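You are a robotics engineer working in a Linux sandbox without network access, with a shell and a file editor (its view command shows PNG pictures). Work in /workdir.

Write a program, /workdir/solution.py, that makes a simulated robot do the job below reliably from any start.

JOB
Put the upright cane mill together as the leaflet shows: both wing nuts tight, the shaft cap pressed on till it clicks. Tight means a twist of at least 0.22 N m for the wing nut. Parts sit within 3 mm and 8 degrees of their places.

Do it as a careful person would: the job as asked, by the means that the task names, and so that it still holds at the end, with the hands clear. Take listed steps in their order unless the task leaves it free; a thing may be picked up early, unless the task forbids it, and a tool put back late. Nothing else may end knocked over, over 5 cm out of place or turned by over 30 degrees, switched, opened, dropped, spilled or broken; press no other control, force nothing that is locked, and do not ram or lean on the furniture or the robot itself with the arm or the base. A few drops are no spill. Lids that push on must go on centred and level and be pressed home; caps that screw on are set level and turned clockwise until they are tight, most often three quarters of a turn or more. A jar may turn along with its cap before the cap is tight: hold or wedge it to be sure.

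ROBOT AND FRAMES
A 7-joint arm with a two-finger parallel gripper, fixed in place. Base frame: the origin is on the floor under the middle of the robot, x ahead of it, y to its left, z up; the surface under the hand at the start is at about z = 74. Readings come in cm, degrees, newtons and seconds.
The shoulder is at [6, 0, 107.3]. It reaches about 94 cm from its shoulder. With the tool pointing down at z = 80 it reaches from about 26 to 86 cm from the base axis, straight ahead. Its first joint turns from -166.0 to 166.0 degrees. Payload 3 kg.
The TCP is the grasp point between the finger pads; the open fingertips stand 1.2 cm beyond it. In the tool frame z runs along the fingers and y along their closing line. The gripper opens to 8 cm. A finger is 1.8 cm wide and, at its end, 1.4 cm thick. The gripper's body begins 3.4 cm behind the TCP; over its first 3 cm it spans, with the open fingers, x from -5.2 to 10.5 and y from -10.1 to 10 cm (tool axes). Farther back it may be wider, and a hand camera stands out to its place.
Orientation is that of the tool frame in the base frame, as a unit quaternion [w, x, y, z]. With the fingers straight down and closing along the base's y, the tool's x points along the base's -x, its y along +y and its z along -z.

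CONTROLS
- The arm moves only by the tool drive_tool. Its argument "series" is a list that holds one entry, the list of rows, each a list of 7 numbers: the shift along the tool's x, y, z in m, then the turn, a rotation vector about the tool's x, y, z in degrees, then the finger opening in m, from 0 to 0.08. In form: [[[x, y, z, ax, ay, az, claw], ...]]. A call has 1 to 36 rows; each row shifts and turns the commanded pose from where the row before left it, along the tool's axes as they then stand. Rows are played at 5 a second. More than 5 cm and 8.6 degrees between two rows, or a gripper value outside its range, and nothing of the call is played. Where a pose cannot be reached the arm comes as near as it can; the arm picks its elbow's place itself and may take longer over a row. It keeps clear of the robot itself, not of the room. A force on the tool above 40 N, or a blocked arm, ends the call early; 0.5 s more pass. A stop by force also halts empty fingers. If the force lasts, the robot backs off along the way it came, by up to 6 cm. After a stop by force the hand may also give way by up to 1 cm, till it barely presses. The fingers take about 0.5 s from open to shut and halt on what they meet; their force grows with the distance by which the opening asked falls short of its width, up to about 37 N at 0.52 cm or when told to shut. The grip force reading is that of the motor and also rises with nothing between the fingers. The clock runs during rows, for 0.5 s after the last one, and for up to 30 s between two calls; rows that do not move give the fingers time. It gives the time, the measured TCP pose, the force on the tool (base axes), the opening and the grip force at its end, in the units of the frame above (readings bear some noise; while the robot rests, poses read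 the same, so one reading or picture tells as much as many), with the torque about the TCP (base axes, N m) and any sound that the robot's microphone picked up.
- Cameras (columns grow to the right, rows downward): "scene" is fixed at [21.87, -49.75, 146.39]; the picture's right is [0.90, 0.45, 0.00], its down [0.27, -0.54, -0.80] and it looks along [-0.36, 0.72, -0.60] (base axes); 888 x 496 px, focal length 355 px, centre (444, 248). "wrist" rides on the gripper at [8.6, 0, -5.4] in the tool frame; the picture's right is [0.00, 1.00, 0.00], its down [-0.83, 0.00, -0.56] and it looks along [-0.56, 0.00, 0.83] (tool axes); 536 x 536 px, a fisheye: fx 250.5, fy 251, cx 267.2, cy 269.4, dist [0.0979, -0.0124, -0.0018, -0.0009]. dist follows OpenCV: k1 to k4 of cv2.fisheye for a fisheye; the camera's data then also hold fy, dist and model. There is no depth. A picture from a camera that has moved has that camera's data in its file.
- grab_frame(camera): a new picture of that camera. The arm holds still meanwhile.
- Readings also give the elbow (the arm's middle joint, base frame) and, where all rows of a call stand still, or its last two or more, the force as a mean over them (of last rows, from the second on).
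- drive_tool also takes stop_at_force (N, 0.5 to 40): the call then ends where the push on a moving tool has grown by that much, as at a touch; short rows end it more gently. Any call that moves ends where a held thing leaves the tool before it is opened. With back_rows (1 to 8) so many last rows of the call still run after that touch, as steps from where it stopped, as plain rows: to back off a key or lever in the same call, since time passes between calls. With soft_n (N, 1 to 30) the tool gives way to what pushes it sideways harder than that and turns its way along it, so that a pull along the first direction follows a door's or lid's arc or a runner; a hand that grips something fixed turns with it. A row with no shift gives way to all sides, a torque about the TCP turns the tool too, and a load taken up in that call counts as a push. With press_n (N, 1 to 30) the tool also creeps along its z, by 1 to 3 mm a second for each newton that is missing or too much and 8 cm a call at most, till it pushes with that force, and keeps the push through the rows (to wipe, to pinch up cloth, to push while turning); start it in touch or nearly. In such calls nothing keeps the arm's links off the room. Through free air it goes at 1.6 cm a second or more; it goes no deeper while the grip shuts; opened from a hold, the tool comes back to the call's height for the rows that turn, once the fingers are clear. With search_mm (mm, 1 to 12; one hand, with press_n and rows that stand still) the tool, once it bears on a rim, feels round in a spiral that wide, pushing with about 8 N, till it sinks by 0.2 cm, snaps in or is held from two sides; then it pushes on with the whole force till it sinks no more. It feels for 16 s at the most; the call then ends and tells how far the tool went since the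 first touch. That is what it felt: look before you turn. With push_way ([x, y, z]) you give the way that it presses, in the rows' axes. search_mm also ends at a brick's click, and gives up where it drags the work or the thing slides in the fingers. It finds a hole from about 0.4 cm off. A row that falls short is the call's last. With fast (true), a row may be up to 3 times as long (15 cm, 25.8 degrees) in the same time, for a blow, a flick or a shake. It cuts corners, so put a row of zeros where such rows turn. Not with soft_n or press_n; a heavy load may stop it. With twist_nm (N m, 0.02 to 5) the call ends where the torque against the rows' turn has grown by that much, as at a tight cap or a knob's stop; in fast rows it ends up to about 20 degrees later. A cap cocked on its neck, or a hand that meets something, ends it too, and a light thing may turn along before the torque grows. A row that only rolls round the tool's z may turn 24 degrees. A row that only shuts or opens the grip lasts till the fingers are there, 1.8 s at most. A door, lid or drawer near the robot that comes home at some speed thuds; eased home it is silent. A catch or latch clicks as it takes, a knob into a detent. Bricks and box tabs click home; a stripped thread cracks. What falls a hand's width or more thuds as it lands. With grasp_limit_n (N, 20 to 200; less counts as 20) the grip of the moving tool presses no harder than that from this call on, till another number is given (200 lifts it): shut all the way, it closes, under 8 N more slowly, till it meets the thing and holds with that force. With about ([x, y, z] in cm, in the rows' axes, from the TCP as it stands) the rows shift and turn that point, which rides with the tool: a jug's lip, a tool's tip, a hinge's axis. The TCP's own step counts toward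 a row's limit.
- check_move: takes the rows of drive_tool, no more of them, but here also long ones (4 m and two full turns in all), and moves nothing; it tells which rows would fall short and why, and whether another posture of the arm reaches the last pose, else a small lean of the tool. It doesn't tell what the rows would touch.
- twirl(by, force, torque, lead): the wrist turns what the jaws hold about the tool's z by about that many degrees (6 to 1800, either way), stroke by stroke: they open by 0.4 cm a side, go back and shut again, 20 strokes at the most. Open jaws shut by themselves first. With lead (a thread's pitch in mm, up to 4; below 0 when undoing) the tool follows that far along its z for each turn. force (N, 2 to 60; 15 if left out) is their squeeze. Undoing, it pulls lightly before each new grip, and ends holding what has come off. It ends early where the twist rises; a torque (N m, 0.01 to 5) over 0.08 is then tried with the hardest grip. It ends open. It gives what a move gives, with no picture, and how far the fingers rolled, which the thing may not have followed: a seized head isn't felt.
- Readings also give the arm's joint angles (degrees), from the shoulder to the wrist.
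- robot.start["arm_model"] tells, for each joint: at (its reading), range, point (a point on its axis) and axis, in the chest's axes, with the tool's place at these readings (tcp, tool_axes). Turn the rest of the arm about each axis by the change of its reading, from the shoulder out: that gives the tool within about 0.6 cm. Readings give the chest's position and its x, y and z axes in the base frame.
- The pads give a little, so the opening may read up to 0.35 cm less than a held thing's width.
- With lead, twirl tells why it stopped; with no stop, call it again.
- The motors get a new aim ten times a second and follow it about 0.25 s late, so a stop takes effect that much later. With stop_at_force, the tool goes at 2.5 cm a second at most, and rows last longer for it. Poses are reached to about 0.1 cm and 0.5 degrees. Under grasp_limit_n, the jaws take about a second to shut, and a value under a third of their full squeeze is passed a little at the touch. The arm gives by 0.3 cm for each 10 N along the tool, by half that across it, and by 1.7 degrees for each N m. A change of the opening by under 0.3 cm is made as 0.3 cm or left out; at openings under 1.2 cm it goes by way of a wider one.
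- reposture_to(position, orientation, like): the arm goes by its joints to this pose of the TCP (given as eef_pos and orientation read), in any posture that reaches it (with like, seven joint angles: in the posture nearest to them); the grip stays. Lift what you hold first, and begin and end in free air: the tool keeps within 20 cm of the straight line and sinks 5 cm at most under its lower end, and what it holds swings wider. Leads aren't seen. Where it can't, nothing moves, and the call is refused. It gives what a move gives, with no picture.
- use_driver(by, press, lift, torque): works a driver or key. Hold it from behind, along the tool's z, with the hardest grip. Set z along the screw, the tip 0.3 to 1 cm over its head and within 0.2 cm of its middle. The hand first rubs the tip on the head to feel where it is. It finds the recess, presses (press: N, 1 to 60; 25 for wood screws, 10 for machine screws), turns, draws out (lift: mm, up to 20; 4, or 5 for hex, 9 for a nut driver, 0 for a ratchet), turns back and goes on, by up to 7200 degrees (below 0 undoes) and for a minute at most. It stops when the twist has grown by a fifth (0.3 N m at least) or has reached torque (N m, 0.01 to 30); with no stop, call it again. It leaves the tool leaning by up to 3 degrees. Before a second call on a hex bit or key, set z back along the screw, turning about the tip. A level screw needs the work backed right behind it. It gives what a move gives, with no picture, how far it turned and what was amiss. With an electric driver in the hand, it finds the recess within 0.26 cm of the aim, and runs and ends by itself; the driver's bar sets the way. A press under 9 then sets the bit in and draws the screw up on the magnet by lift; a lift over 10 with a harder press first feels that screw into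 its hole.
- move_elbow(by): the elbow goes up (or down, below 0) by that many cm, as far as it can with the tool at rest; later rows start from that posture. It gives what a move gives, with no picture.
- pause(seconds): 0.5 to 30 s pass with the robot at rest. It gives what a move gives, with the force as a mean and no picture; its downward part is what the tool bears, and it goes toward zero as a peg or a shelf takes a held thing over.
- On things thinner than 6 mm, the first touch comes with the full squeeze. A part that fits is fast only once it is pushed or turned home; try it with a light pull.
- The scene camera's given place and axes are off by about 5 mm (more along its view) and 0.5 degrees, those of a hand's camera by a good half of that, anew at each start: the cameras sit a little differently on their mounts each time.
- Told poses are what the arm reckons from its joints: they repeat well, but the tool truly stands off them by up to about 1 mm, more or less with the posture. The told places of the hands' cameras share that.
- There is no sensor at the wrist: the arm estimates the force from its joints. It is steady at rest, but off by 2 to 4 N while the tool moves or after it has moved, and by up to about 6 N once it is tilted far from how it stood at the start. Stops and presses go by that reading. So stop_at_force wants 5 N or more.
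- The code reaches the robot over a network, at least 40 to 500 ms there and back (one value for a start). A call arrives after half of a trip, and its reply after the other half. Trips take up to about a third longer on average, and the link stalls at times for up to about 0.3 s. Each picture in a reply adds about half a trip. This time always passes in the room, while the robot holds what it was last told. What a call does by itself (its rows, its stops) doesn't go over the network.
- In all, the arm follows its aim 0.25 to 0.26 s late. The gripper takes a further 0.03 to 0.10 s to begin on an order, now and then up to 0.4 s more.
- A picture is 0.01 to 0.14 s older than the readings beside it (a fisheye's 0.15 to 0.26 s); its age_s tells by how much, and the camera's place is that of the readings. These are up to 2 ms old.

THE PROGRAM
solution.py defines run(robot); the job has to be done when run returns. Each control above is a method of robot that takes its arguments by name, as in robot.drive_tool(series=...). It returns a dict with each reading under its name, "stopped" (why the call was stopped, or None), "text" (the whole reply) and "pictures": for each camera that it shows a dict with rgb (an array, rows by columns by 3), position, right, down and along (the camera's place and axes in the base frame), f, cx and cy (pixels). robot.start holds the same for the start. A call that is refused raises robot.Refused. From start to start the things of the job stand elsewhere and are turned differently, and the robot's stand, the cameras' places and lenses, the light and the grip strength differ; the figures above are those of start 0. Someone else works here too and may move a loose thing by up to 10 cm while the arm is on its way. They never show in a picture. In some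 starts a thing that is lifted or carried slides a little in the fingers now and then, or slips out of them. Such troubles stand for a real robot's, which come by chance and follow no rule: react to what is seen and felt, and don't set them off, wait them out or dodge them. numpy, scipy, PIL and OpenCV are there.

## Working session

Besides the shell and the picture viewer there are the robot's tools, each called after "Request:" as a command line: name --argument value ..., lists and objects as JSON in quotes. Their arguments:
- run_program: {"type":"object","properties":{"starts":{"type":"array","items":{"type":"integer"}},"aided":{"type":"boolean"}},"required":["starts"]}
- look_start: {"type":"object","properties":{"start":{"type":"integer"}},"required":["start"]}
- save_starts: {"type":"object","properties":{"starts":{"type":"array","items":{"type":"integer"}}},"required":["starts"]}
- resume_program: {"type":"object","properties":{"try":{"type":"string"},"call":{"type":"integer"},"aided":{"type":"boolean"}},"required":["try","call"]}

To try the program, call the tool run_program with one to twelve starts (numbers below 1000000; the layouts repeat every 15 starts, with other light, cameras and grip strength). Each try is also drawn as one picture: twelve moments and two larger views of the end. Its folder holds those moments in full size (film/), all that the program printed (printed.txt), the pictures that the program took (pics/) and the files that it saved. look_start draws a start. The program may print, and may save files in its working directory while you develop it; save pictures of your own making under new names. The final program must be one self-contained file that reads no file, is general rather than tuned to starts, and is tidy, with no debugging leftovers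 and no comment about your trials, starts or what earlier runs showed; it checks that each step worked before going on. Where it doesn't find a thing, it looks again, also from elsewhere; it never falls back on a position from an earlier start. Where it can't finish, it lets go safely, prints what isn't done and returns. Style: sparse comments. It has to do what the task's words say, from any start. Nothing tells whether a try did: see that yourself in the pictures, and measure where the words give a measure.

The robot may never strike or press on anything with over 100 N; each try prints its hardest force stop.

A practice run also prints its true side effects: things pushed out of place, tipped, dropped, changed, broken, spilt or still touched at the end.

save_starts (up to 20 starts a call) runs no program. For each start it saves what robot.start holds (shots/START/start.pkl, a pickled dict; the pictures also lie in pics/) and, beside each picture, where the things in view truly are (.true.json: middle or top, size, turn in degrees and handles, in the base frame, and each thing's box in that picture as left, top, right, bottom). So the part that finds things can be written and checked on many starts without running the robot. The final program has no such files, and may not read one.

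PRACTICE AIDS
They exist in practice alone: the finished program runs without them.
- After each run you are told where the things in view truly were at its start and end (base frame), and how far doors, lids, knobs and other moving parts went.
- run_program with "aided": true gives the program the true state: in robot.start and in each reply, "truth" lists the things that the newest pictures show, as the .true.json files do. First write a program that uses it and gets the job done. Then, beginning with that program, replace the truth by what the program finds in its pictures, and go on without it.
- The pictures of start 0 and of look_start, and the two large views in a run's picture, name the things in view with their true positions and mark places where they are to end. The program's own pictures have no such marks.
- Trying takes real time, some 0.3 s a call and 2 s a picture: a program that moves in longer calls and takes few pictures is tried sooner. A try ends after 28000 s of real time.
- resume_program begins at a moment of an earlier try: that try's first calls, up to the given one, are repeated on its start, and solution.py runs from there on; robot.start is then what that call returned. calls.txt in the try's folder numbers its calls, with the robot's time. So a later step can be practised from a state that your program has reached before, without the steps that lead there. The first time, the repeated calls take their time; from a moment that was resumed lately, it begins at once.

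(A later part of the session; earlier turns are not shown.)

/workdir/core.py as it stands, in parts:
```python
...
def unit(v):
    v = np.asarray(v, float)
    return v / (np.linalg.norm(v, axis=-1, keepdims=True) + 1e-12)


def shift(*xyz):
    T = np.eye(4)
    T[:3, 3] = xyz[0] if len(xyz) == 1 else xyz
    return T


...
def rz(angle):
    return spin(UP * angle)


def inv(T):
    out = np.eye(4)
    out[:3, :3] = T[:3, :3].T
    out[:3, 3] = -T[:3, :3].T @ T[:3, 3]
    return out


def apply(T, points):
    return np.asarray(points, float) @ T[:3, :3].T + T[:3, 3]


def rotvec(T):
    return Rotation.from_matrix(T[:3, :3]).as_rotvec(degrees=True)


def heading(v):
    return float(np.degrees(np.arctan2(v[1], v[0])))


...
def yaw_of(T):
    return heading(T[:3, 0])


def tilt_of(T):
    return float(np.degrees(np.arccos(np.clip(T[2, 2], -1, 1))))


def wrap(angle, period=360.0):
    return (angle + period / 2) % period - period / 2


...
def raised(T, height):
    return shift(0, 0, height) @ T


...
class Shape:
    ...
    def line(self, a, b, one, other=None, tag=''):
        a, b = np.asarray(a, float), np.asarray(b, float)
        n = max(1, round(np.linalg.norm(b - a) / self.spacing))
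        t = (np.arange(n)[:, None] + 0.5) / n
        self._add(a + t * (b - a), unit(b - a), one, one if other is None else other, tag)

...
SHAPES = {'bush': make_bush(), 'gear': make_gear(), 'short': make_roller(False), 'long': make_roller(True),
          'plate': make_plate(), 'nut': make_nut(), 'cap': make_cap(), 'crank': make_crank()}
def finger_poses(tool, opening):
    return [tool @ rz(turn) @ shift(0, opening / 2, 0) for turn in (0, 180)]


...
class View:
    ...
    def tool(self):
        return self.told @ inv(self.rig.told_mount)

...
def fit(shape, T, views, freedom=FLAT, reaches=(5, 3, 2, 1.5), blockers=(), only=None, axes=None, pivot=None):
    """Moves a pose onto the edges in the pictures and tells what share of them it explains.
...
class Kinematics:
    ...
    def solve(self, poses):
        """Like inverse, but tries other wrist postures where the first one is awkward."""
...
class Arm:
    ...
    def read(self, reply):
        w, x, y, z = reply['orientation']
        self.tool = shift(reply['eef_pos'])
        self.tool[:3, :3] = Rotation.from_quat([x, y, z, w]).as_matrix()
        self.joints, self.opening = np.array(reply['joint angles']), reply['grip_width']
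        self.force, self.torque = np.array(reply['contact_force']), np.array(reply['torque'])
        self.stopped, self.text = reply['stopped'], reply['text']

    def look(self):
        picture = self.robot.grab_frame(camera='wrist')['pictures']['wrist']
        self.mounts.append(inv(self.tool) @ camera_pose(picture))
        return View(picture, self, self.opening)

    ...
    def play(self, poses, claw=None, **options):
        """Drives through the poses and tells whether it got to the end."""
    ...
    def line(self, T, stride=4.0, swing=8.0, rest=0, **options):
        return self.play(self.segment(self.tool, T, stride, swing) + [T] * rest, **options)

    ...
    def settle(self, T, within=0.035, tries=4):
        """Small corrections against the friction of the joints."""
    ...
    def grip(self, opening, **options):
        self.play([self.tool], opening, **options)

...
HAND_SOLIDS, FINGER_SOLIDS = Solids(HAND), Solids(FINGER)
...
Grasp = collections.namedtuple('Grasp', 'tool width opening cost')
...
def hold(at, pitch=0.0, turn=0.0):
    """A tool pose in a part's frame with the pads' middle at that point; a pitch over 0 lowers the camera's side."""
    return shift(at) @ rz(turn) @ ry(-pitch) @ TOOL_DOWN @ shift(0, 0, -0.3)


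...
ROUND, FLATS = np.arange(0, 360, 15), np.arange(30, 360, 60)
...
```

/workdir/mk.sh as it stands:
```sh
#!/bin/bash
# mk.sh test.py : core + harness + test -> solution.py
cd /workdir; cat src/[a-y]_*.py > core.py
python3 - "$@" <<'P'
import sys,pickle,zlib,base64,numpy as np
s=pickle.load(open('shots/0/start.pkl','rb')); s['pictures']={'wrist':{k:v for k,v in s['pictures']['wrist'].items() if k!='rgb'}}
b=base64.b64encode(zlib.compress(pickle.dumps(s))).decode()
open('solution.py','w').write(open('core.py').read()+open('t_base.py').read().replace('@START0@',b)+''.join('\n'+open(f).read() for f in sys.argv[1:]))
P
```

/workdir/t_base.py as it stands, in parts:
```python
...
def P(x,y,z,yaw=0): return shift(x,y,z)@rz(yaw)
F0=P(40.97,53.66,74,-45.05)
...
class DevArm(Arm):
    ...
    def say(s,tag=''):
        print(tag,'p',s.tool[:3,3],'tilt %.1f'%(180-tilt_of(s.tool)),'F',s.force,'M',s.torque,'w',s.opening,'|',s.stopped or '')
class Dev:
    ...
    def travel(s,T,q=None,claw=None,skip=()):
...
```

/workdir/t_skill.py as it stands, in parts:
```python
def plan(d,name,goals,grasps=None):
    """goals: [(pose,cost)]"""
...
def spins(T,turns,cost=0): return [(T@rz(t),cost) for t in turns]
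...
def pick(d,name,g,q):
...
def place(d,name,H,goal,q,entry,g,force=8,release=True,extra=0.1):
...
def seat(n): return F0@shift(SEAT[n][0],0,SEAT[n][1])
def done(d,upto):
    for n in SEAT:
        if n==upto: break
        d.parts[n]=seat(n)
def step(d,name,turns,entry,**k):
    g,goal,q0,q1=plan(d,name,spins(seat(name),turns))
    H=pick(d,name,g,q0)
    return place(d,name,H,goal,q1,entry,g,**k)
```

Request:
resume_program --try "runs/012_start0" --call 168

```text
start 0: the program ran to its end; ended at 305 s after 41 calls; force stops 0; side effects: none; picture: runs/013_start0/film.png
truly, at the start (base frame, cm): bronze bush middle [50.0, 19.4, 75.1], turned 155.0 degrees; bronze bush middle [54.4, 37.8, 75.1], turned -163.0 degrees; bronze bush middle [47.4, 36.8, 75.1], turned 148.0 degrees; bronze bush middle [63.4, 36.5, 75.1], turned -157.0 degrees; bronze bush middle [39.3, 23.9, 75.1], turned 60.0 degrees; bronze bush middle [61.7, 48.5, 75.1], turned -165.0 degrees; short roller middle [8.0, 56.7, 80.5], turned -68.0 degrees; black gear middle [79.6, 32.8, 75.1], turned 66.0 degrees; long drive roller middle [6.5, 85.0, 82.6], turned -46.0 degrees; black gear middle [53.7, 26.0, 75.1], turned -114.0 degrees; short roller middle [31.1, 82.5, 80.5], turned -112.0 degrees; black gear middle [69.0, 23.0, 75.1], turned 20.0 degrees; green bridge plate middle [35.0, 37.8, 74.7], turned -46.0 degrees; red crank middle [10.2, 66.2, 81.4], turned -45.0 degrees; wing nut middle [46.5, 64.8, 74.7], turned -139.0 degrees; wing nut middle [58.9, 18.0, 74.7], turned -138.0 degrees
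truly, at the end (base frame, cm): bronze bush middle [63.4, 36.5, 75.1], turned -157.0 degrees; bronze bush middle [39.3, 23.9, 75.1], turned 60.0 degrees; bronze bush middle [61.7, 48.5, 75.1], turned -165.0 degrees; short roller middle [37.4, 57.3, 84.9], turned -100.0 degrees; black gear middle [44.6, 50.1, 87.5], turned -161.0 degrees; long drive roller middle [41.0, 53.7, 87.0], turned 75.0 degrees; black gear middle [41.0, 53.7, 87.5], turned -45.0 degrees; short roller middle [44.6, 50.1, 84.9], turned -40.0 degrees; black gear middle [69.0, 23.0, 75.1], turned 20.0 degrees; green bridge plate middle [41.0, 53.7, 89.5], turned 135.0 degrees; red crank middle [10.2, 66.2, 81.4], turned -45.0 degrees; wing nut middle [46.5, 64.8, 74.7], turned -139.0 degrees; wing nut middle [58.9, 18.0, 74.7], turned -138.0 degrees; black shaft cap middle [66.9, 7.7, 75.0], turned 174.0 degrees; leaflet middle [63.6, 74.3, 87.3], turned -42.0 degrees; roller block middle [14.9, 70.0, 76.8], turned -45.0 degrees
gear2 cost 0.74 tilt 10 at [-0.05  0.03  2.7 ] cam dir in frame -146 room [1.33 0.55] [  22.   68.    3.   58.   -1.   44. -193.] [ 50.  29.   1. 104.  11.  52.  54.]
 fit [-0.11 -0.05  0.  ] 0.2 0.60 [-0.11 -0.04  0.  ] 0.3 0.54
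 grip p [79.42 32.73 76.73] tilt 10.1 F [-0.7  0.3  0.1] M [-0.27 -0.16  0.1 ] w 2.58 | 
 up p [79.49 32.71 80.73] tilt 10.0 F [-0.8  0.7 -2.6] M [-0.09 -0.13 -0.01] w 2.58 | 
 in hand [ 0.04 -0.02 -0.02] [0.05 0.13 0.36] 0.45
 frame [-0.01 -0.01  0.01] 0.56
 above p [44.67 49.98 94.7 ] tilt 10.2 F [-0.5  0.4 -1.4] M [-0.22 -0.26  0.14] w 2.58 | 
   off [ 0.   -0.04  5.59]
 down p [44.7  50.03 89.15] tilt 9.7 F [-0.1 -0.9  0.7] M [-0.14  0.19  0.18] w 2.58 | 
   off [0.05 0.   0.04] 
 open p [44.71 50.01 89.06] tilt 9.7 F [ 0.   0.  -1.6] M [-0.22  0.09  0.25] w 3.26 | 
plate0 cost 2.24 tilt 20 at [2.1 0.  1.6] cam dir in frame -0 room [1.31 1.22] [ 39.  28.   9. 136.  47.  22.  49.] [ 65.  31.  -2.  99. -22.  58. -59.]
 fit [-0.09  0.07  0.  ] 0.1 0.61 [-0.09  0.1   0.  ] 0.0 0.56
 grip p [36.37 36.41 75.55] tilt 19.7 F [-1.4 -1.8 -0.5] M [-0.01 -0.13  0.29] w 4.59 | 
 up p [36.37 36.34 79.59] tilt 19.6 F [ 1.   0.7 -5.8] M [-0.34  0.14  0.23] w 4.59 | 
 in hand [-0.09 -0.    0.05] [-0.01 -0.31  0.05] 0.73
 frame [0. 0. 0.] 0.00
 above p [39.55 55.07 97.6 ] tilt 20.1 F [-0.1  1.9 -4.6] M [-0.21 -0.01  0.  ] w 4.59 | 
   off [ 0.02 -0.02  7.19]
 down p [39.53 55.05 90.5 ] tilt 19.9 F [ 1.8  0.9 -3.6] M [ 0.   -0.01  0.34] w 4.59 | 
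   off [-0.01 -0.04  0.08] 
 open p [39.43 55.04 90.4 ] tilt 20.3 F [-0.9  1.  -0.7] M [-0.14 -0.18  0.14] w 5.3 |
```

View /workdir/runs/013_start0/film.png

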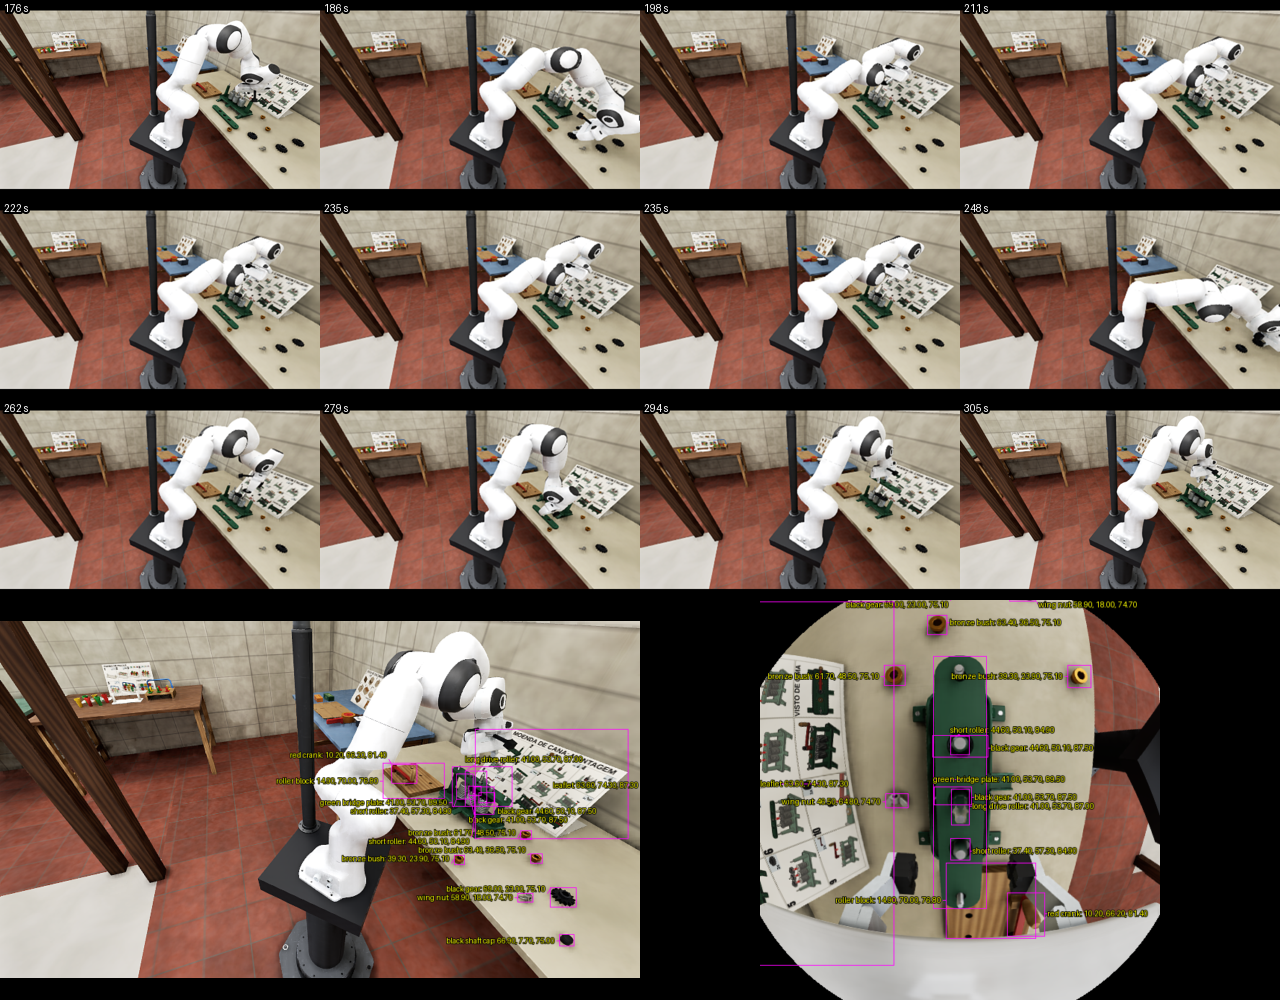

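```bash
cd /workdir && sed -n 120,150p runs/012_start0/calls.txt | tr '\n' ';'; echo; sed -n 120,150p runs/013_start0/calls.txt | tr '\n' ';'; cat > t5.py <<'E'
def run(robot):
    d=Dev(robot); done(d,'gear0')
    step(d,'gear0',(0,180),9.4,force=15)
    step(d,'gear1',(64.29,244.29),5.3,force=15)
    step(d,'gear2',(64.29,244.29),5.3,force=15)
    step(d,'plate0',(0,180),6.9,force=15)
    step(d,'bush3',ROUND,6.9,force=15)
    step(d,'bush4',ROUND,2.8,force=15)
    step(d,'bush5',ROUND,2.8,force=15)
E
./mk.sh t_skill.py t5.py
```

```text
120 171.5 s drive_tool;121 173.5 s drive_tool;122 173.6 s grab_frame;123 174.7 s drive_tool;124 176.1 s drive_tool;125 176.2 s grab_frame;126 186.0 s drive_tool;127 186.1 s grab_frame;128 187.1 s drive_tool;129 188.3 s drive_tool;130 188.4 s grab_frame;131 189.3 s drive_tool;132 190.1 s drive_tool;133 191.2 s drive_tool;134 192.3 s drive_tool;135 193.7 s drive_tool;136 198.4 s drive_tool;137 199.3 s drive_tool;138 199.4 s grab_frame;139 200.5 s drive_tool;140 206.7 s drive_tool;141 206.8 s grab_frame;142 207.9 s drive_tool;143 210.8 s drive_tool;144 211.1 s grab_frame;145 216.6 s drive_tool;146 216.7 s grab_frame;147 217.6 s drive_tool;148 218.8 s drive_tool;149 218.9 s grab_frame;150 219.8 s drive_tool;
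120 171.5 s drive_tool;121 173.5 s drive_tool;122 173.6 s grab_frame;123 174.7 s drive_tool;124 176.1 s drive_tool;125 176.2 s grab_frame;126 186.0 s drive_tool;127 186.1 s grab_frame;128 187.1 s drive_tool;129 188.3 s drive_tool;130 188.4 s grab_frame;131 189.3 s drive_tool;132 190.1 s drive_tool;133 191.2 s drive_tool;134 192.3 s drive_tool;135 193.7 s drive_tool;136 198.4 s drive_tool;137 199.3 s drive_tool;138 199.4 s grab_frame;139 200.5 s drive_tool;140 206.7 s drive_tool;141 206.8 s grab_frame;142 207.9 s drive_tool;143 210.8 s drive_tool;144 211.1 s grab_frame;145 212.9 s drive_tool;146 213.0 s grab_frame;147 214.1 s drive_tool;148 215.2 s drive_tool;149 215.4 s grab_frame;150 216.3 s drive_tool;
```

Request:
resume_program --try "runs/011_start0" --call 125

```text
start 0: the program ran to its end; ended at 400 s after 145 calls; force stops 0; side effects: none; picture: runs/014_start0/film.png
truly, at the start (base frame, cm): bronze bush middle [50.0, 19.4, 75.1], turned 155.0 degrees; bronze bush middle [54.4, 37.8, 75.1], turned -163.0 degrees; bronze bush middle [47.4, 36.8, 75.1], turned 148.0 degrees; bronze bush middle [63.4, 36.5, 75.1], turned -157.0 degrees; bronze bush middle [39.3, 23.9, 75.1], turned 60.0 degrees; bronze bush middle [61.7, 48.5, 75.1], turned -165.0 degrees; short roller middle [8.0, 56.7, 80.5], turned -68.0 degrees; black gear middle [79.6, 32.8, 75.1], turned 66.0 degrees; long drive roller middle [6.5, 85.0, 82.6], turned -46.0 degrees; black gear middle [53.7, 26.0, 75.1], turned -114.0 degrees; short roller middle [31.1, 82.5, 80.5], turned -112.0 degrees; black gear middle [69.0, 23.0, 75.1], turned 20.0 degrees; green bridge plate middle [35.0, 37.8, 74.7], turned -46.0 degrees; red crank middle [10.2, 66.2, 81.4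], turned -45.0 degrees; wing nut middle [46.5, 64.8, 74.7], turned -139.0 degrees; wing nut middle [58.9, 18.0, 74.7], turned -138.0 degrees
truly, at the end (base frame, cm): bronze bush middle [41.0, 53.8, 89.9], turned -6.0 degrees; bronze bush middle [37.4, 57.3, 89.9], turned 165.0 degrees; bronze bush middle [44.6, 50.1, 89.9], turned 134.0 degrees; short roller middle [37.4, 57.3, 84.9], turned -100.0 degrees; black gear middle [44.6, 50.2, 87.5], turned -161.0 degrees; long drive roller middle [41.0, 53.8, 87.0], turned 75.0 degrees; black gear middle [41.0, 53.8, 87.5], turned -44.0 degrees; short roller middle [44.6, 50.1, 84.9], turned -40.0 degrees; black gear middle [37.4, 57.3, 87.5], turned 19.0 degrees; green bridge plate middle [41.0, 53.7, 89.5], turned 135.0 degrees; red crank middle [10.2, 66.2, 81.4], turned -45.0 degrees; wing nut middle [46.5, 64.8, 74.7], turned -139.0 degrees; wing nut middle [58.9, 18.0, 74.7], turned -138.0 degrees; black shaft cap middle [66.9, 7.7, 75.0], turned 174.0 degrees; leaflet middle [63.6, 74.3, 87.3], turned -42.0 degrees; roller block middle [14.9, 70.0, 76.8], turned -45.0 degrees
n p [39.59 55.03 90.45] tilt 20.2 F [-0.7  0.2 -0.9] M [-0.02 -0.22  0.19] w 5.3 | 
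bush3 cost 3.00 tilt 40 at [-0.05 -0.19  3.06] cam dir in frame -90 room [0.83 0.17] [ 30.  45.   2. 102.  86.  25.  57.] [ 54.  59.   0.  48.   6. 113.  10.]
 fit [-0.04  0.02  0.  ] 0.0 0.58 [-0.01  0.03  0.  ] 0.0 0.51
 grip p [63.3  36.35 77.08] tilt 40.0 F [-1.3  1.2  0.6] M [-0.18 -0.28  0.02] w 2.86 | 
 up p [63.31 36.27 81.09] tilt 39.9 F [-1.2  1.8 -1. ] M [-0.14 -0.33  0.19] w 2.86 | 
 in hand [-0.04 -0.01  0.07] [ 0.02  1.96 -0.  ] 0.63
 frame [ 0.02  0.06 -0.  ] 0.59
 above p [41.03 53.77 99.13] tilt 38.0 F [-0.5  0.7 -4.1] M [-0.58  0.27  0.2 ] w 2.86 | 
   off [-0.02 -0.03  7.17]
 down p [41.11 53.83 91.95] tilt 38.0 F [-0.6  0.7 -3. ] M [-0.35  0.2   0.27] w 2.86 | 
   off [ 0.06  0.03 -0.01] 
 open p [41.11 53.82 91.95] tilt 38.0 F [-0.9 -0.1 -2.7] M [-0.35  0.21  0.27] w 3.64 | 
bush4 cost 1.25 tilt 10 at [0.05 0.03 2.9 ] cam dir in frame -0 room [3.45 0.15] [ 35.  20.   0. 146.   2.  24.   4.] [ 64.  30.  -1. 100. -11.  54. -65.]
 fit [-0.05  0.07  0.  ] 0.0 0.57 [-0.05  0.04  0.  ] 0.0 0.55
 grip p [39.31 23.95 76.91] tilt 10.1 F [-1.2  0.2 -0.1] M [-0.18 -0.23  0.24] w 2.89 | 
 up p [39.27 23.93 80.9 ] tilt 10.1 F [ 0.5  0.4 -2. ] M [-0.45  0.04  0.18] w 2.89 | 
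 in hand [-0.04 -0.01 -0.  ] [ 0.03 -1.38  0.  ] 0.54
 frame [-0.02  0.06 -0.01] 0.63
 above p [37.3  57.36 94.79] tilt 11.6 F [-0.6  0.7 -2.3] M [-0.28 -0.2   0.15] w 2.89 | 
   off [ 0.02 -0.02  3.09]
 down p [37.3  57.4  91.77] tilt 11.5 F [-0.2 -1.3  1.6] M [-0.18 -0.2   0.28] w 2.89 | 
   off [0.02 0.02 0.07] 
 open p [37.29 57.39 91.76] tilt 11.6 F [-0.9  1.3 -1.9] M [-0.17 -0.24  0.29] w 3.71 | 
bush5 cost 1.30 tilt 10 at [0.04 0.04 2.9 ] cam dir in frame 30 room [1.72 0.13] [  41.   65.   -0.   58.   -1.   67. -183.] [  50.   27.    1.  104.   11.   54. -121.]
 fit [-0.   -0.13  0.  ] 0.0 0.64 [-0.  -0.1  0. ] 0.0 0.61
 grip p [61.72 48.44 76.95] tilt 9.8 F [-0.3  0.5 -1.4] M [-0.19 -0.01  0.41] w 2.89 | 
 up p [61.76 48.43 80.93] tilt 9.9 F [ 0.1 -0.7 -2.3] M [-0.1   0.06 -0.1 ] w 2.89 | 
 in hand [ 0.01 -0.01 -0.09] [ 0.01 -0.11  0.  ] 0.70
 frame [-0.   -0.    0.03] 0.47
 above p [44.57 50.08 94.77] tilt 9.5 F [-0.3  0.9 -2.2] M [-0.11 -0.12  0.3 ] w 2.89 | 
   off [-0.    0.04  3.08]
 down p [44.59 50.11 91.69] tilt 9.6 F [-0.4 -0.4  2.1] M [-0.32  0.16  0.17] w 2.89 | 
   off [ 0.01  0.06 -0.  ] 
 open p [44.59 50.09 91.6 ] tilt 9.9 F [-0.6  0.7  0.8] M [-0.36  0.13  0.29] w 3.71 |
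```

```bash
cd /workdir; grep -v '^ fit\|^ up\|^ open\|^ above' runs/014_start0/printed.txt | cut -c1-150 | head -40
```

```text
gear0 cost 2.57 tilt 40 at [0.   0.19 2.86] cam dir in frame -90 room [0.66 0.54] [ 18.  43.   2. 102.  27.  68.  26.] [ 54.  60.   0.  49.   6. 110. 
 grip p [53.8  25.89 76.86] tilt 40.3 F [ 1.5 -1.7 -1.8] M [-0.18  0.25  0.16] w 2.58 | 
 in hand [ 0.11 -0.01 -0.04] [-0.   -0.16  0.04] 0.64
 frame [-0.    0.04  0.03] 0.52
   off [-0.03 -0.03  9.66]
 down p [41.19 54.02 89.25] tilt 40.5 F [-1.2 -1.6 -2.1] M [-0.58  0.2   0.14] w 2.58 | 
   off [0.06 0.14 0.07] 
gear1 cost 0.08 tilt 0 at [0.   0.   2.56] cam dir in frame -26 room [1.26 0.83] [ 20.  47.   0.  96.   0.  37. -90.] [ 61.  30.   0. 103.   0.  46. -
 grip p [68.85 22.96 76.6 ] tilt 0.0 F [-0.5  0.7 -1.2] M [-0.29 -0.16  0.15] w 2.58 | 
 in hand [ 0.03 -0.   -0.04] [-0.03  0.95  0.23] 0.44
 frame [-0.07  0.    0.04] 0.57
   off [0.   0.   5.57]
 down p [37.35 57.25 89.  ] tilt 0.8 F [-0.9  0.1 -0.9] M [-0.08  0.05  0.08] w 2.58 | 
   off [ 0.05 -0.03 -0.01] 
gear2 cost 0.74 tilt 10 at [-0.05  0.03  2.7 ] cam dir in frame -146 room [1.33 0.55] [  22.   68.    3.   58.   -1.   44. -193.] [ 50.  29.   1. 104.
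 grip p [79.44 32.74 76.69] tilt 10.4 F [ 0.4  1.5 -1. ] M [ 0.   -0.09  0.04] w 2.58 | 
 in hand [ 0.06 -0.   -0.04] [-0.01 -0.08  0.4 ] 0.46
 frame [-0.05  0.02 -0.01] 0.58
   off [-0.03 -0.01  5.6 ]
 down p [44.66 50.05 89.06] tilt 10.8 F [-0.9 -1.4  0.4] M [-0.14 -0.13  0.36] w 2.58 | 
   off [0.04 0.01 0.03] 
plate0 cost 2.24 tilt 20 at [2.1 0.  1.6] cam dir in frame -0 room [1.31 1.13] [ 39.  28.   9. 136.  47.  22.  49.] [ 65.  31.  -2.  99. -22.  58. -59
 grip p [36.37 36.39 75.65] tilt 20.1 F [-0.3 -1.1 -0.8] M [-0.09  0.1   0.11] w 4.59 | 
 in hand [-0.06 -0.    0.01] [-0.03  0.03  0.07] 0.72
 frame [0. 0. 0.] 0.00
   off [-0.02  0.04  7.2 ]
 down p [39.59 55.02 90.43] tilt 20.2 F [-0.8  0.6 -3.8] M [ 0.09 -0.18  0.19] w 4.59 | 
   off [ 0.04 -0.07 -0.04] 
bush3 cost 3.00 tilt 40 at [-0.05 -0.19  3.06] cam dir in frame -90 room [0.83 0.17] [ 30.  45.   2. 102.  86.  25.  57.] [ 54.  59.   0.  48.   6. 11
 grip p [63.3  36.35 77.08] tilt 40.0 F [-1.3  1.2  0.6] M [-0.18 -0.28  0.02] w 2.86 | 
 in hand [-0.04 -0.01  0.07] [ 0.02  1.96 -0.  ] 0.63
 frame [ 0.02  0.06 -0.  ] 0.59
   off [-0.02 -0.03  7.17]
 down p [41.11 53.83 91.95] tilt 38.0 F [-0.6  0.7 -3. ] M [-0.35  0.2   0.27] w 2.86 | 
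   off [ 0.06  0.03 -0.01] 
bush4 cost 1.25 tilt 10 at [0.05 0.03 2.9 ] cam dir in frame -0 room [3.45 0.15] [ 35.  20.   0. 146.   2.  24.   4.] [ 64.  30.  -1. 100. -11.  54. -
 grip p [39.31 23.95 76.91] tilt 10.1 F [-1.2  0.2 -0.1] M [-0.18 -0.23  0.24] w 2.89 | 
 in hand [-0.04 -0.01 -0.  ] [ 0.03 -1.38  0.  ] 0.54
 frame [-0.02  0.06 -0.01] 0.63
   off [ 0.02 -0.02  3.09]
```

```bash
cd /workdir && cat > t_nut.py <<'E'
def nutgrasp(N,pitch=38):
    back=unit(N[:3,2]*[1,1,0]); at=apply(N,[0,0,1.78])
    G=hold([*at[:2],0],-pitch,heading(back))
    low=min(apply(T,FINGER_SOLIDS.corners)[:,2].min() for T in finger_poses(G,5))
    corner=apply(G,[-0.92,0,1.22])
    return shift(at[0]-corner[0],at[1]-corner[1],74.1-low)@G
E
cat > t6.py <<'E'
def run(robot):
    d=Dev(robot); done(d,'nut0'); a=d.arm
    N=d.parts['nut0']; g=Grasp(inv(N)@nutgrasp(N),4.3,5.6,0)
    g,goal,q0,q1=plan(d,'nut0',spins(raised(seat('nut0'),0.8),np.arange(0,360,10)),[g])
    H=pick(d,'nut0',g,q0)
    H,goal=place(d,'nut0',H,goal,q1,0.9,g,force=8,release=False,extra=0)
    a.grip(5.6); a.line(a.tool@shift(0,0,-3),2,rest=1); v=a.look('n0')
    N,sh=fit(SHAPES['nut'],goal,[v],(0.2,0.2,1,0.3,0.3,1)); print('nut',(inv(F0)@N)[:3,3],yaw_of(inv(F0)@N),tilt_of(N),sh)
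    d.load=None; d.parts['nut0']=N
    T=[raised(N@hold([0,0,2.2],0,t),3) for t in (90,270)]
    q,st=d.kin.solve(np.array(T)); print(q,st)
    k=int(np.argmin(q[:,6])); d.travel(T[k],q[k]); v=a.look('n1')
    N,sh=fit(SHAPES['nut'],N,[v],(0.2,0.2,0.3,0.3,0.3,1)); print('nut',(inv(F0)@N)[:3,3],yaw_of(inv(F0)@N),tilt_of(N),sh)
    print(repr(N)); print(a.text)
E
./mk.sh t_skill.py t_nut.py t6.py; tail -1 runs/014_start0/calls.txt
```

```text
270 400.1 s grab_frame
```

Request:
resume_program --try "runs/014_start0" --call 270

```text
start 0: the program ran to its end; ended at 434 s after 23 calls; force stops 0; side effects: none; picture: runs/015_start0/film.png
truly, at the start (base frame, cm): bronze bush middle [50.0, 19.4, 75.1], turned 155.0 degrees; bronze bush middle [54.4, 37.8, 75.1], turned -163.0 degrees; bronze bush middle [47.4, 36.8, 75.1], turned 148.0 degrees; bronze bush middle [63.4, 36.5, 75.1], turned -157.0 degrees; bronze bush middle [39.3, 23.9, 75.1], turned 60.0 degrees; bronze bush middle [61.7, 48.5, 75.1], turned -165.0 degrees; short roller middle [8.0, 56.7, 80.5], turned -68.0 degrees; black gear middle [79.6, 32.8, 75.1], turned 66.0 degrees; long drive roller middle [6.5, 85.0, 82.6], turned -46.0 degrees; black gear middle [53.7, 26.0, 75.1], turned -114.0 degrees; short roller middle [31.1, 82.5, 80.5], turned -112.0 degrees; black gear middle [69.0, 23.0, 75.1], turned 20.0 degrees; green bridge plate middle [35.0, 37.8, 74.7], turned -46.0 degrees; red crank middle [10.2, 66.2, 81.4], turned -45.0 degrees; wing nut middle [46.5, 64.8, 74.7], turned -139.0 degrees; wing nut middle [58.9, 18.0, 74.7], turned -138.0 degrees
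truly, at the end (base frame, cm): bronze bush middle [41.0, 53.8, 89.9], turned -6.0 degrees; bronze bush middle [37.4, 57.3, 89.9], turned 165.0 degrees; bronze bush middle [44.6, 50.1, 89.9], turned 134.0 degrees; short roller middle [37.4, 57.3, 84.9], turned -100.0 degrees; black gear middle [44.6, 50.2, 87.5], turned -161.0 degrees; long drive roller middle [41.0, 53.8, 87.0], turned 75.0 degrees; black gear middle [41.0, 53.8, 87.5], turned -44.0 degrees; short roller middle [44.6, 50.1, 84.9], turned -40.0 degrees; black gear middle [37.4, 57.3, 87.5], turned 19.0 degrees; green bridge plate middle [41.0, 53.7, 89.5], turned 135.0 degrees; red crank middle [10.2, 66.2, 81.4], turned -45.0 degrees; wing nut middle [46.5, 64.8, 74.7], turned -139.0 degrees; wing nut middle [49.2, 45.6, 92.1], turned -108.0 degrees; black shaft cap middle [66.9, 7.7, 75.0], turned 174.0 degrees; leaflet middle [63.6, 74.3, 87.3], turned -42.0 degrees
nut0 cost 0.69 tilt 79 at [0.   1.07 1.26] cam dir in frame 30 room [2.97 0.79] [ 37.  36. -13. 121. -69.  31. -41.] [  27.   65.    3.   53.   51.  121. -133.]
 fit [-0.01 -0.05  0.  ] -0.4 0.47 [-0.01 -0.06  0.  ] -0.7 0.45
 grip p [58.57 18.39 75.6 ] tilt 37.9 F [ 0.1  2.2 -0.2] M [-0.07 -0.19  0.12] w 4.25 | 
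 up p [58.57 18.4  79.66] tilt 37.9 F [ 0.   1.6 -1.6] M [-0.16  0.   -0.03] w 4.25 | 
 in hand [ 0.11 -0.    0.01] [-0.03 -2.79 -1.34] 0.52
 frame [-0.05  0.04  0.07] 0.57
 above p [50.06 45.34 93.66] tilt 76.6 F [-1.2  0.1 -2. ] M [-0.31  0.39  0.1 ] w 4.25 | 
   off [0.06 0.   1.15]
 down p [50.02 45.32 92.53] tilt 76.3 F [0.6 2.  0.3] M [-0.15  0.17  0.27] w 4.25 | 
   off [ 0.03 -0.01  0.01] 
nut [11.43  0.02 17.01] -59.72990940575586 1.3037247823822724 0.44509093621948276
[[  46.48   20.54    0.03  106.56    0.51   54.13   61.  ]
 [  46.48   20.55    0.03  106.55    0.51   54.14 -119.01]] [0. 0.]
nut [11.5   0.01 16.96] -60.79719451978424 0.8149825894076366 0.4995032127422543
array([[-0.27,  0.96,  0.01, 49.1 ],
       [-0.96, -0.27,  0.01, 45.52],
       [ 0.01, -0.  ,  1.  , 90.96],
       [ 0.  ,  0.  ,  0.  ,  1.  ]])
t: 433.7
eef_pos: [49.06, 45.65, 96.51]
orientation: [0.007, 0.992, -0.127, -0.008]
contact_force: [-1.4, 0.8, -0.9]
torque: [-0.08, -0.29, 0.17]
grip_width: 5.64
finger_force: 0.1
joint angles: [28.7, 21.6, 19.6, 106.6, -8.4, 54.4, -113.4]
elbow: [21.2, 11.51, 133.81]
joints allow a turn about the tool's z of: [240.0, -100.0]
chest position: [-0.01, 0.01, 107.29]
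chest axes: [[1.0, 0.0, 0.0], [0.0, 1.0, 0.0], [0.0, 0.0, 1.0]]
```

```bash
cd /workdir && cat > t7.py <<'E'
def run(robot):
    d=Dev(robot); done(d,'nut0'); a=d.arm
    N=P(49.1,45.53,90.95,-105.8); S=SHAPES['nut']
    T=min([N@hold([0,0,2.1],0,t) for t in (90,270)],key=lambda T:np.linalg.norm(rotvec(inv(a.tool)@T)))
    a.line(raised(T,1),2); a.settle(raised(T,1)); a.line(T,1); a.say('at')
    for k in range(3):
        r=robot.twirl(by=360,force=30,torque=0.3,lead=1.25); a.read(r); a.say('twirl'); print(r['t'],r['text'][r['text'].find('chest axes'):][70:])
        a.claw=a.opening; v=a.look(f'w{k}')
E
./mk.sh t_skill.py t_nut.py t7.py
```

```text
(no output)
```

Request:
resume_program --try "runs/015_start0" --call 293

```text
start 0: the program ran to its end; ended at 519 s after 12 calls; force stops 0; side effects: none; picture: runs/016_start0/film.png
truly, at the start (base frame, cm): bronze bush middle [50.0, 19.4, 75.1], turned 155.0 degrees; bronze bush middle [54.4, 37.8, 75.1], turned -163.0 degrees; bronze bush middle [47.4, 36.8, 75.1], turned 148.0 degrees; bronze bush middle [63.4, 36.5, 75.1], turned -157.0 degrees; bronze bush middle [39.3, 23.9, 75.1], turned 60.0 degrees; bronze bush middle [61.7, 48.5, 75.1], turned -165.0 degrees; short roller middle [8.0, 56.7, 80.5], turned -68.0 degrees; black gear middle [79.6, 32.8, 75.1], turned 66.0 degrees; long drive roller middle [6.5, 85.0, 82.6], turned -46.0 degrees; black gear middle [53.7, 26.0, 75.1], turned -114.0 degrees; short roller middle [31.1, 82.5, 80.5], turned -112.0 degrees; black gear middle [69.0, 23.0, 75.1], turned 20.0 degrees; green bridge plate middle [35.0, 37.8, 74.7], turned -46.0 degrees; red crank middle [10.2, 66.2, 81.4], turned -45.0 degrees; wing nut middle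 [46.5, 64.8, 74.7], turned -139.0 degrees; wing nut middle [58.9, 18.0, 74.7], turned -138.0 degrees
truly, at the end (base frame, cm): bronze bush middle [41.0, 53.8, 89.9], turned -6.0 degrees; bronze bush middle [37.4, 57.3, 89.9], turned 165.0 degrees; bronze bush middle [44.6, 50.1, 89.9], turned 134.0 degrees; short roller middle [37.4, 57.3, 84.9], turned -100.0 degrees; black gear middle [44.6, 50.2, 87.5], turned -161.0 degrees; long drive roller middle [41.0, 53.8, 87.0], turned 75.0 degrees; black gear middle [41.0, 53.8, 87.5], turned -44.0 degrees; short roller middle [44.6, 50.1, 84.9], turned -40.0 degrees; black gear middle [37.4, 57.3, 87.5], turned 19.0 degrees; green bridge plate middle [41.0, 53.7, 89.5], turned 135.0 degrees; red crank middle [10.2, 66.2, 81.4], turned -45.0 degrees; wing nut middle [49.2, 45.6, 91.8], turned -107.0 degrees; black shaft cap middle [66.9, 7.7, 75.0], turned 174.0 degrees; leaflet middle [63.6, 74.3, 87.3], turned -42.0 degrees
at p [49.11 45.46 93.35] tilt 0.4 F [-1.5 -0.9 -2.5] M [-0.08 -0.28 -0.03] w 5.64 | 
twirl p [49.11 45.55 93.24] tilt 0.3 F [-0.6 -0.2 -0.9] M [-0.02  0.    0.13] w 6.46 | 
459.4 s rolled: 360.0
strokes: 3
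twirl p [49.13 45.49 93.1 ] tilt 0.5 F [-1.1  0.8 -1.2] M [-0.28 -0.01  0.31] w 6.46 | 
489.1 s rolled: 360.0
strokes: 3
twirl p [49.12 45.54 92.93] tilt 0.8 F [-0.9  0.7 -0.8] M [-0.17 -0.18  0.02] w 6.46 | 
518.6 s rolled: 360.0
strokes: 3
```

```bash
cd /workdir && cat > t7.py <<'E'
def run(robot):
    d=Dev(robot); done(d,'nut0'); a=d.arm
    N=P(49.1,45.53,90.95,-105.8); S=SHAPES['nut']
    T=min([N@hold([0,0,2.1],0,t) for t in (90,270)],key=lambda T:np.linalg.norm(rotvec(inv(a.tool)@T)))
    a.line(raised(T,1),2); a.settle(raised(T,1)); a.line(T,1); a.say('at')
    def extra(): return a.text[a.text.find('chest axes'):].split('\n',1)[-1] if a.text.count('\n')>12 else ''
    for k in range(18):
        a.grip(0); z=a.tool[2,3]; w=a.opening; T0=a.tool
        ok=a.play([shift(0,0,-0.0625*t)@T0@rz(180*t) for t in np.arange(1,10)/9],twist_nm=0.3)
        turned=-wrap(yaw_of(a.tool)-yaw_of(T0)+90)+90
        print(k,'w',w,a.opening,'z %.2f turned %.0f'%(a.tool[2,3],turned),a.force,a.torque,a.stopped or '', 'SOUND' if 'sound' in a.text else '')
        if not ok: break
        T1=a.tool
        a.play([T1],5.8); T=raised(T,-0.0625)
        a.play([T@rz(180*(1-t)) for t in np.arange(1,10)/9])
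    print(a.text)
    a.look('w0')
    a.read(robot.pause(seconds=1)); print(a.text)
E
./mk.sh t_skill.py t_nut.py t7.py
```

```text
(no output)
```

Request:
resume_program --try "runs/015_start0" --call 293

```text
start 0: the program crashed; ended at 483 s after 30 calls; force stops 0; side effects: none; picture: runs/017_start0/film.png
truly, at the start (base frame, cm): bronze bush middle [50.0, 19.4, 75.1], turned 155.0 degrees; bronze bush middle [54.4, 37.8, 75.1], turned -163.0 degrees; bronze bush middle [47.4, 36.8, 75.1], turned 148.0 degrees; bronze bush middle [63.4, 36.5, 75.1], turned -157.0 degrees; bronze bush middle [39.3, 23.9, 75.1], turned 60.0 degrees; bronze bush middle [61.7, 48.5, 75.1], turned -165.0 degrees; short roller middle [8.0, 56.7, 80.5], turned -68.0 degrees; black gear middle [79.6, 32.8, 75.1], turned 66.0 degrees; long drive roller middle [6.5, 85.0, 82.6], turned -46.0 degrees; black gear middle [53.7, 26.0, 75.1], turned -114.0 degrees; short roller middle [31.1, 82.5, 80.5], turned -112.0 degrees; black gear middle [69.0, 23.0, 75.1], turned 20.0 degrees; green bridge plate middle [35.0, 37.8, 74.7], turned -46.0 degrees; red crank middle [10.2, 66.2, 81.4], turned -45.0 degrees; wing nut middle [46.5, 64.8, 74.7], turned -139.0 degrees; wing nut middle [58.9, 18.0, 74.7], turned -138.0 degrees
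truly, at the end (base frame, cm): bronze bush middle [41.0, 53.8, 89.9], turned -6.0 degrees; bronze bush middle [37.4, 57.3, 89.9], turned 165.0 degrees; bronze bush middle [44.6, 50.1, 89.9], turned 134.0 degrees; short roller middle [37.4, 57.3, 84.9], turned -100.0 degrees; black gear middle [44.6, 50.2, 87.5], turned -161.0 degrees; long drive roller middle [41.0, 53.8, 87.0], turned 75.0 degrees; black gear middle [41.0, 53.8, 87.5], turned -44.0 degrees; short roller middle [44.6, 50.1, 84.9], turned -40.0 degrees; black gear middle [37.4, 57.3, 87.5], turned 19.0 degrees; green bridge plate middle [41.0, 53.7, 89.5], turned 135.0 degrees; red crank middle [10.2, 66.2, 81.4], turned -45.0 degrees; wing nut middle [49.2, 45.6, 91.8], turned -108.0 degrees; black shaft cap middle [66.9, 7.7, 75.0], turned 174.0 degrees; leaflet middle [63.6, 74.3, 87.3], turned -42.0 degrees
at p [49.1  45.45 93.33] tilt 0.4 F [-1.6 -0.5 -2.3] M [-0.12 -0.3   0.  ] w 5.64 | 
0 w 4.25 4.25 z 93.36 turned 180 [-0.6  1.8  1.1] [-0.48 -0.13  0.19]  
1 w 4.25 4.25 z 93.25 turned 180 [ 2.4  3.  -0.3] [-0.08 -0.03  0.15]  
2 w 4.25 4.25 z 93.16 turned 180 [ 1.7 -0.5 -0.2] [-0.1   0.08  0.13]  
3 w 4.25 4.25 z 93.05 turned 180 [ 3.   2.9 -2.5] [-0.3  -0.03  0.13]  
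4 w 4.25 4.25 z 93.07 turned 180 [5.8 1.2 0.8] [-0.26 -0.06  0.  ]  
5 w 4.25 4.25 z 92.97 turned 180 [10.6  2.4 -1.4] [-0.39 -0.09  0.12]  
Traceback (most recent call last):
  File "solution.py", line 1087, in run
    a.play([T@rz(180*(1-t)) for t in np.arange(1,10)/9])
    ~~~~~~^^^^^^^^^^^^^^^^^^^^^^^^^^^^^^^^^^^^^^^^^^^^^^
  File "solution.py", line 716, in play
    self.read(self.robot.drive_tool(series=[rows[i:i + 36]], **options))
              ~~~~~~~~~~~~~~~~~~~~~^^^^^^^^^^^^^^^^^^^^^^^^^^^^^^^^^^^^
Refused: row 1 steps farther than a row can; nothing moved
```

```bash
cd /workdir && cat > t7.py <<'E'
def run(robot):
    d=Dev(robot); done(d,'nut0'); a=d.arm
    N=P(49.1,45.53,90.95,-105.8); S=SHAPES['nut']
    T=min([N@hold([0,0,2.1],0,t) for t in (90,270)],key=lambda T:np.linalg.norm(rotvec(inv(a.tool)@T)))
    a.line(raised(T,1),2); a.settle(raised(T,1)); a.line(T,1); a.say('at')
    def rows(R,**k):
        r=robot.drive_tool(series=[R],**k); a.read(r); return r
    y0=yaw_of(a.tool)
    for k in range(18):
        r=rows([[0,0,0,0,0,0,0]]+[[0,0,0,0,0,22.5,0]]*8+[[0,0,0,0,0,0,0.056]]+[[0,0,0,0,0,-22.5,0.056]]*8+[[0,0,0.000625,0,0,0,0.056]],twist_nm=0.3)
        print(k,r['t'],'w',a.opening,'z %.2f turned %.0f'%(a.tool[2,3],-wrap(yaw_of(a.tool)-y0+90)+90),a.force,a.torque,a.stopped or '', 'SOUND' if 'sound' in a.text else '')
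        if a.stopped: break
    print(a.text)
    a.look('w0')
    a.read(robot.pause(seconds=1)); print(a.text)
    for k in range(10):
        r=rows([[0,0,0,0,0,3,0]]+[[0,0,0,0,0,0,0]]*3)
        print(k,'w',a.opening,'turned %.1f'%(-wrap(yaw_of(a.tool)-y0+90)+90),a.force,a.torque,a.stopped or '', a.text[a.text.find('sound'):][:80] if 'sound' in a.text else '')
    print(a.text)
E
./mk.sh t_skill.py t_nut.py t7.py
```

```text
(no output)
```

Request:
resume_program --try "runs/015_start0" --call 293

```text
start 0: the program ran to its end; ended at 462 s after 19 calls; force stops 0; side effects: yd wing2 is still touched; picture: runs/018_start0/film.png
truly, at the start (base frame, cm): bronze bush middle [50.0, 19.4, 75.1], turned 155.0 degrees; bronze bush middle [54.4, 37.8, 75.1], turned -163.0 degrees; bronze bush middle [47.4, 36.8, 75.1], turned 148.0 degrees; bronze bush middle [63.4, 36.5, 75.1], turned -157.0 degrees; bronze bush middle [39.3, 23.9, 75.1], turned 60.0 degrees; bronze bush middle [61.7, 48.5, 75.1], turned -165.0 degrees; short roller middle [8.0, 56.7, 80.5], turned -68.0 degrees; black gear middle [79.6, 32.8, 75.1], turned 66.0 degrees; long drive roller middle [6.5, 85.0, 82.6], turned -46.0 degrees; black gear middle [53.7, 26.0, 75.1], turned -114.0 degrees; short roller middle [31.1, 82.5, 80.5], turned -112.0 degrees; black gear middle [69.0, 23.0, 75.1], turned 20.0 degrees; green bridge plate middle [35.0, 37.8, 74.7], turned -46.0 degrees; red crank middle [10.2, 66.2, 81.4], turned -45.0 degrees; wing nut middle [46.5, 64.8, 74.7], turned -139.0 degrees; wing nut middle [58.9, 18.0, 74.7], turned -138.0 degrees
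truly, at the end (base frame, cm): bronze bush middle [41.0, 53.8, 89.9], turned -6.0 degrees; bronze bush middle [37.4, 57.3, 89.9], turned 165.0 degrees; bronze bush middle [44.6, 50.1, 89.9], turned 134.0 degrees; short roller middle [37.4, 57.3, 84.9], turned -100.0 degrees; black gear middle [44.6, 50.2, 87.5], turned -161.0 degrees; long drive roller middle [41.0, 53.8, 87.0], turned 75.0 degrees; black gear middle [41.0, 53.8, 87.5], turned -44.0 degrees; short roller middle [44.6, 50.1, 84.9], turned -40.0 degrees; black gear middle [37.4, 57.3, 87.5], turned 19.0 degrees; green bridge plate middle [41.0, 53.7, 89.5], turned 135.0 degrees; red crank middle [10.2, 66.2, 81.4], turned -45.0 degrees; wing nut middle [46.5, 64.8, 74.7], turned -139.0 degrees; wing nut middle [49.2, 45.6, 92.1], turned 49.0 degrees; black shaft cap middle [66.9, 7.7, 75.0], turned 174.0 degrees; leaflet middle [63.6, 74.3, 87.3], turned -42.0 degrees
at p [49.1  45.45 93.33] tilt 0.4 F [-1.6 -0.5 -2.3] M [-0.12 -0.3   0.  ] w 5.64 | 
0 446.2 w 5.54 z 93.34 turned -0 [-0.2  1.4 -1.5] [-0.28  0.04  0.3 ] stopped in row 19: the torque grew by the amount asked; the commanded pose is now the measured one 
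t: 446.2
eef_pos: [49.1, 45.46, 93.34]
orientation: [-0.002, 0.991, -0.137, 0.001]
contact_force: [-0.2, 1.4, -1.5]
torque: [-0.28, 0.04, 0.3]
grip_width: 5.54
finger_force: 0.1
joint angles: [29.0, 23.5, 18.9, 109.3, -9.8, 48.6, -111.4]
elbow: [22.0, 11.92, 133.22]
joints allow a turn about the tool's z of: [270.0, -120.0]
chest position: [-0.01, 0.01, 107.29]
chest axes: [[1.0, 0.0, 0.0], [0.0, 1.0, 0.0], [0.0, 0.0, 1.0]]
stopped in row 19: the torque grew by the amount asked; the commanded pose is now the measured one
t: 448.1
eef_pos: [49.1, 45.46, 93.34]
orientation: [-0.002, 0.991, -0.137, 0.001]
contact_force: [-0.1, 1.4, -1.6]
mean force: [-0.07, 1.36, -1.63]
torque: [-0.29, 0.05, 0.29]
grip_width: 5.54
finger_force: 0.0
joint angles: [29.0, 23.5, 18.9, 109.3, -9.8, 48.6, -111.3]
elbow: [22.0, 11.92, 133.22]
chest position: [-0.01, 0.01, 107.29]
chest axes: [[1.0, 0.0, 0.0], [0.0, 1.0, 0.0], [0.0, 0.0, 1.0]]
0 w 4.25 turned 2.9 [ 1.5  5.  -1.8] [-0.16 -0.07  0.37]  
1 w 4.25 turned 5.8 [ 1.3  3.2 -1.4] [-0.28 -0.09  0.24]  
2 w 4.25 turned 8.6 [ 2.1  3.  -2.1] [-0.09 -0.15  0.29]  
3 w 4.25 turned 11.8 [ 2.   3.3 -1.3] [0.   0.05 0.07]  
4 w 4.25 turned 14.7 [ 2.4  1.4 -1.2] [0.06 0.04 0.08]  
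5 w 4.25 turned 17.7 [ 2.   5.  -1.8] [-0.08  0.05  0.12]  
6 w 4.25 turned 20.9 [ 1.4  4.5 -0.7] [ 0.02 -0.27  0.19]  
7 w 4.25 turned 23.5 [ 0.9  4.4 -1.9] [-0.02 -0.13  0.19]  
8 w 4.25 turned 26.6 [-0.1  4.1 -1.2] [ 0.   -0.31 -0.01]  
9 w 4.25 turned 29.6 [ 2.2  6.8 -1.3] [-0.37 -0.04  0.  ]  
t: 462.2
eef_pos: [49.13, 45.55, 93.36]
orientation: [-0.004, 0.922, -0.386, 0.0]
contact_force: [2.2, 6.8, -1.3]
mean force: [1.59, 6.05, -1.4]
torque: [-0.37, -0.04, 0.0]
grip_width: 4.25
finger_force: 36.3
joint angles: [32.8, 23.0, 14.8, 109.4, -7.5, 48.1, -83.3]
elbow: [21.4, 12.4, 133.29]
joints allow a turn about the tool's z of: [240.0, -150.0]
chest position: [-0.0, 0.02, 107.29]
chest axes: [[1.0, 0.0, -0.0001], [0.0, 1.0, -0.0001], [0.0001, 0.0001, 1.0]]
```

```bash
cat /workdir/runs/018*/printed.txt | cut -c1-220 | grep -v '^chest\|^elbow\|^joint\|^orient\|^eef' | head -50
```

```text
at p [49.1  45.45 93.33] tilt 0.4 F [-1.6 -0.5 -2.3] M [-0.12 -0.3   0.  ] w 5.64 | 
0 446.2 w 5.54 z 93.34 turned -0 [-0.2  1.4 -1.5] [-0.28  0.04  0.3 ] stopped in row 19: the torque grew by the amount asked; the commanded pose is now the measured one 
t: 446.2
contact_force: [-0.2, 1.4, -1.5]
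torque: [-0.28, 0.04, 0.3]
grip_width: 5.54
finger_force: 0.1
stopped in row 19: the torque grew by the amount asked; the commanded pose is now the measured one
t: 448.1
contact_force: [-0.1, 1.4, -1.6]
mean force: [-0.07, 1.36, -1.63]
torque: [-0.29, 0.05, 0.29]
grip_width: 5.54
finger_force: 0.0
0 w 4.25 turned 2.9 [ 1.5  5.  -1.8] [-0.16 -0.07  0.37]  
1 w 4.25 turned 5.8 [ 1.3  3.2 -1.4] [-0.28 -0.09  0.24]  
2 w 4.25 turned 8.6 [ 2.1  3.  -2.1] [-0.09 -0.15  0.29]  
3 w 4.25 turned 11.8 [ 2.   3.3 -1.3] [0.   0.05 0.07]  
4 w 4.25 turned 14.7 [ 2.4  1.4 -1.2] [0.06 0.04 0.08]  
5 w 4.25 turned 17.7 [ 2.   5.  -1.8] [-0.08  0.05  0.12]  
6 w 4.25 turned 20.9 [ 1.4  4.5 -0.7] [ 0.02 -0.27  0.19]  
7 w 4.25 turned 23.5 [ 0.9  4.4 -1.9] [-0.02 -0.13  0.19]  
8 w 4.25 turned 26.6 [-0.1  4.1 -1.2] [ 0.   -0.31 -0.01]  
9 w 4.25 turned 29.6 [ 2.2  6.8 -1.3] [-0.37 -0.04  0.  ]  
t: 462.2
contact_force: [2.2, 6.8, -1.3]
mean force: [1.59, 6.05, -1.4]
torque: [-0.37, -0.04, 0.0]
grip_width: 4.25
finger_force: 36.3
```

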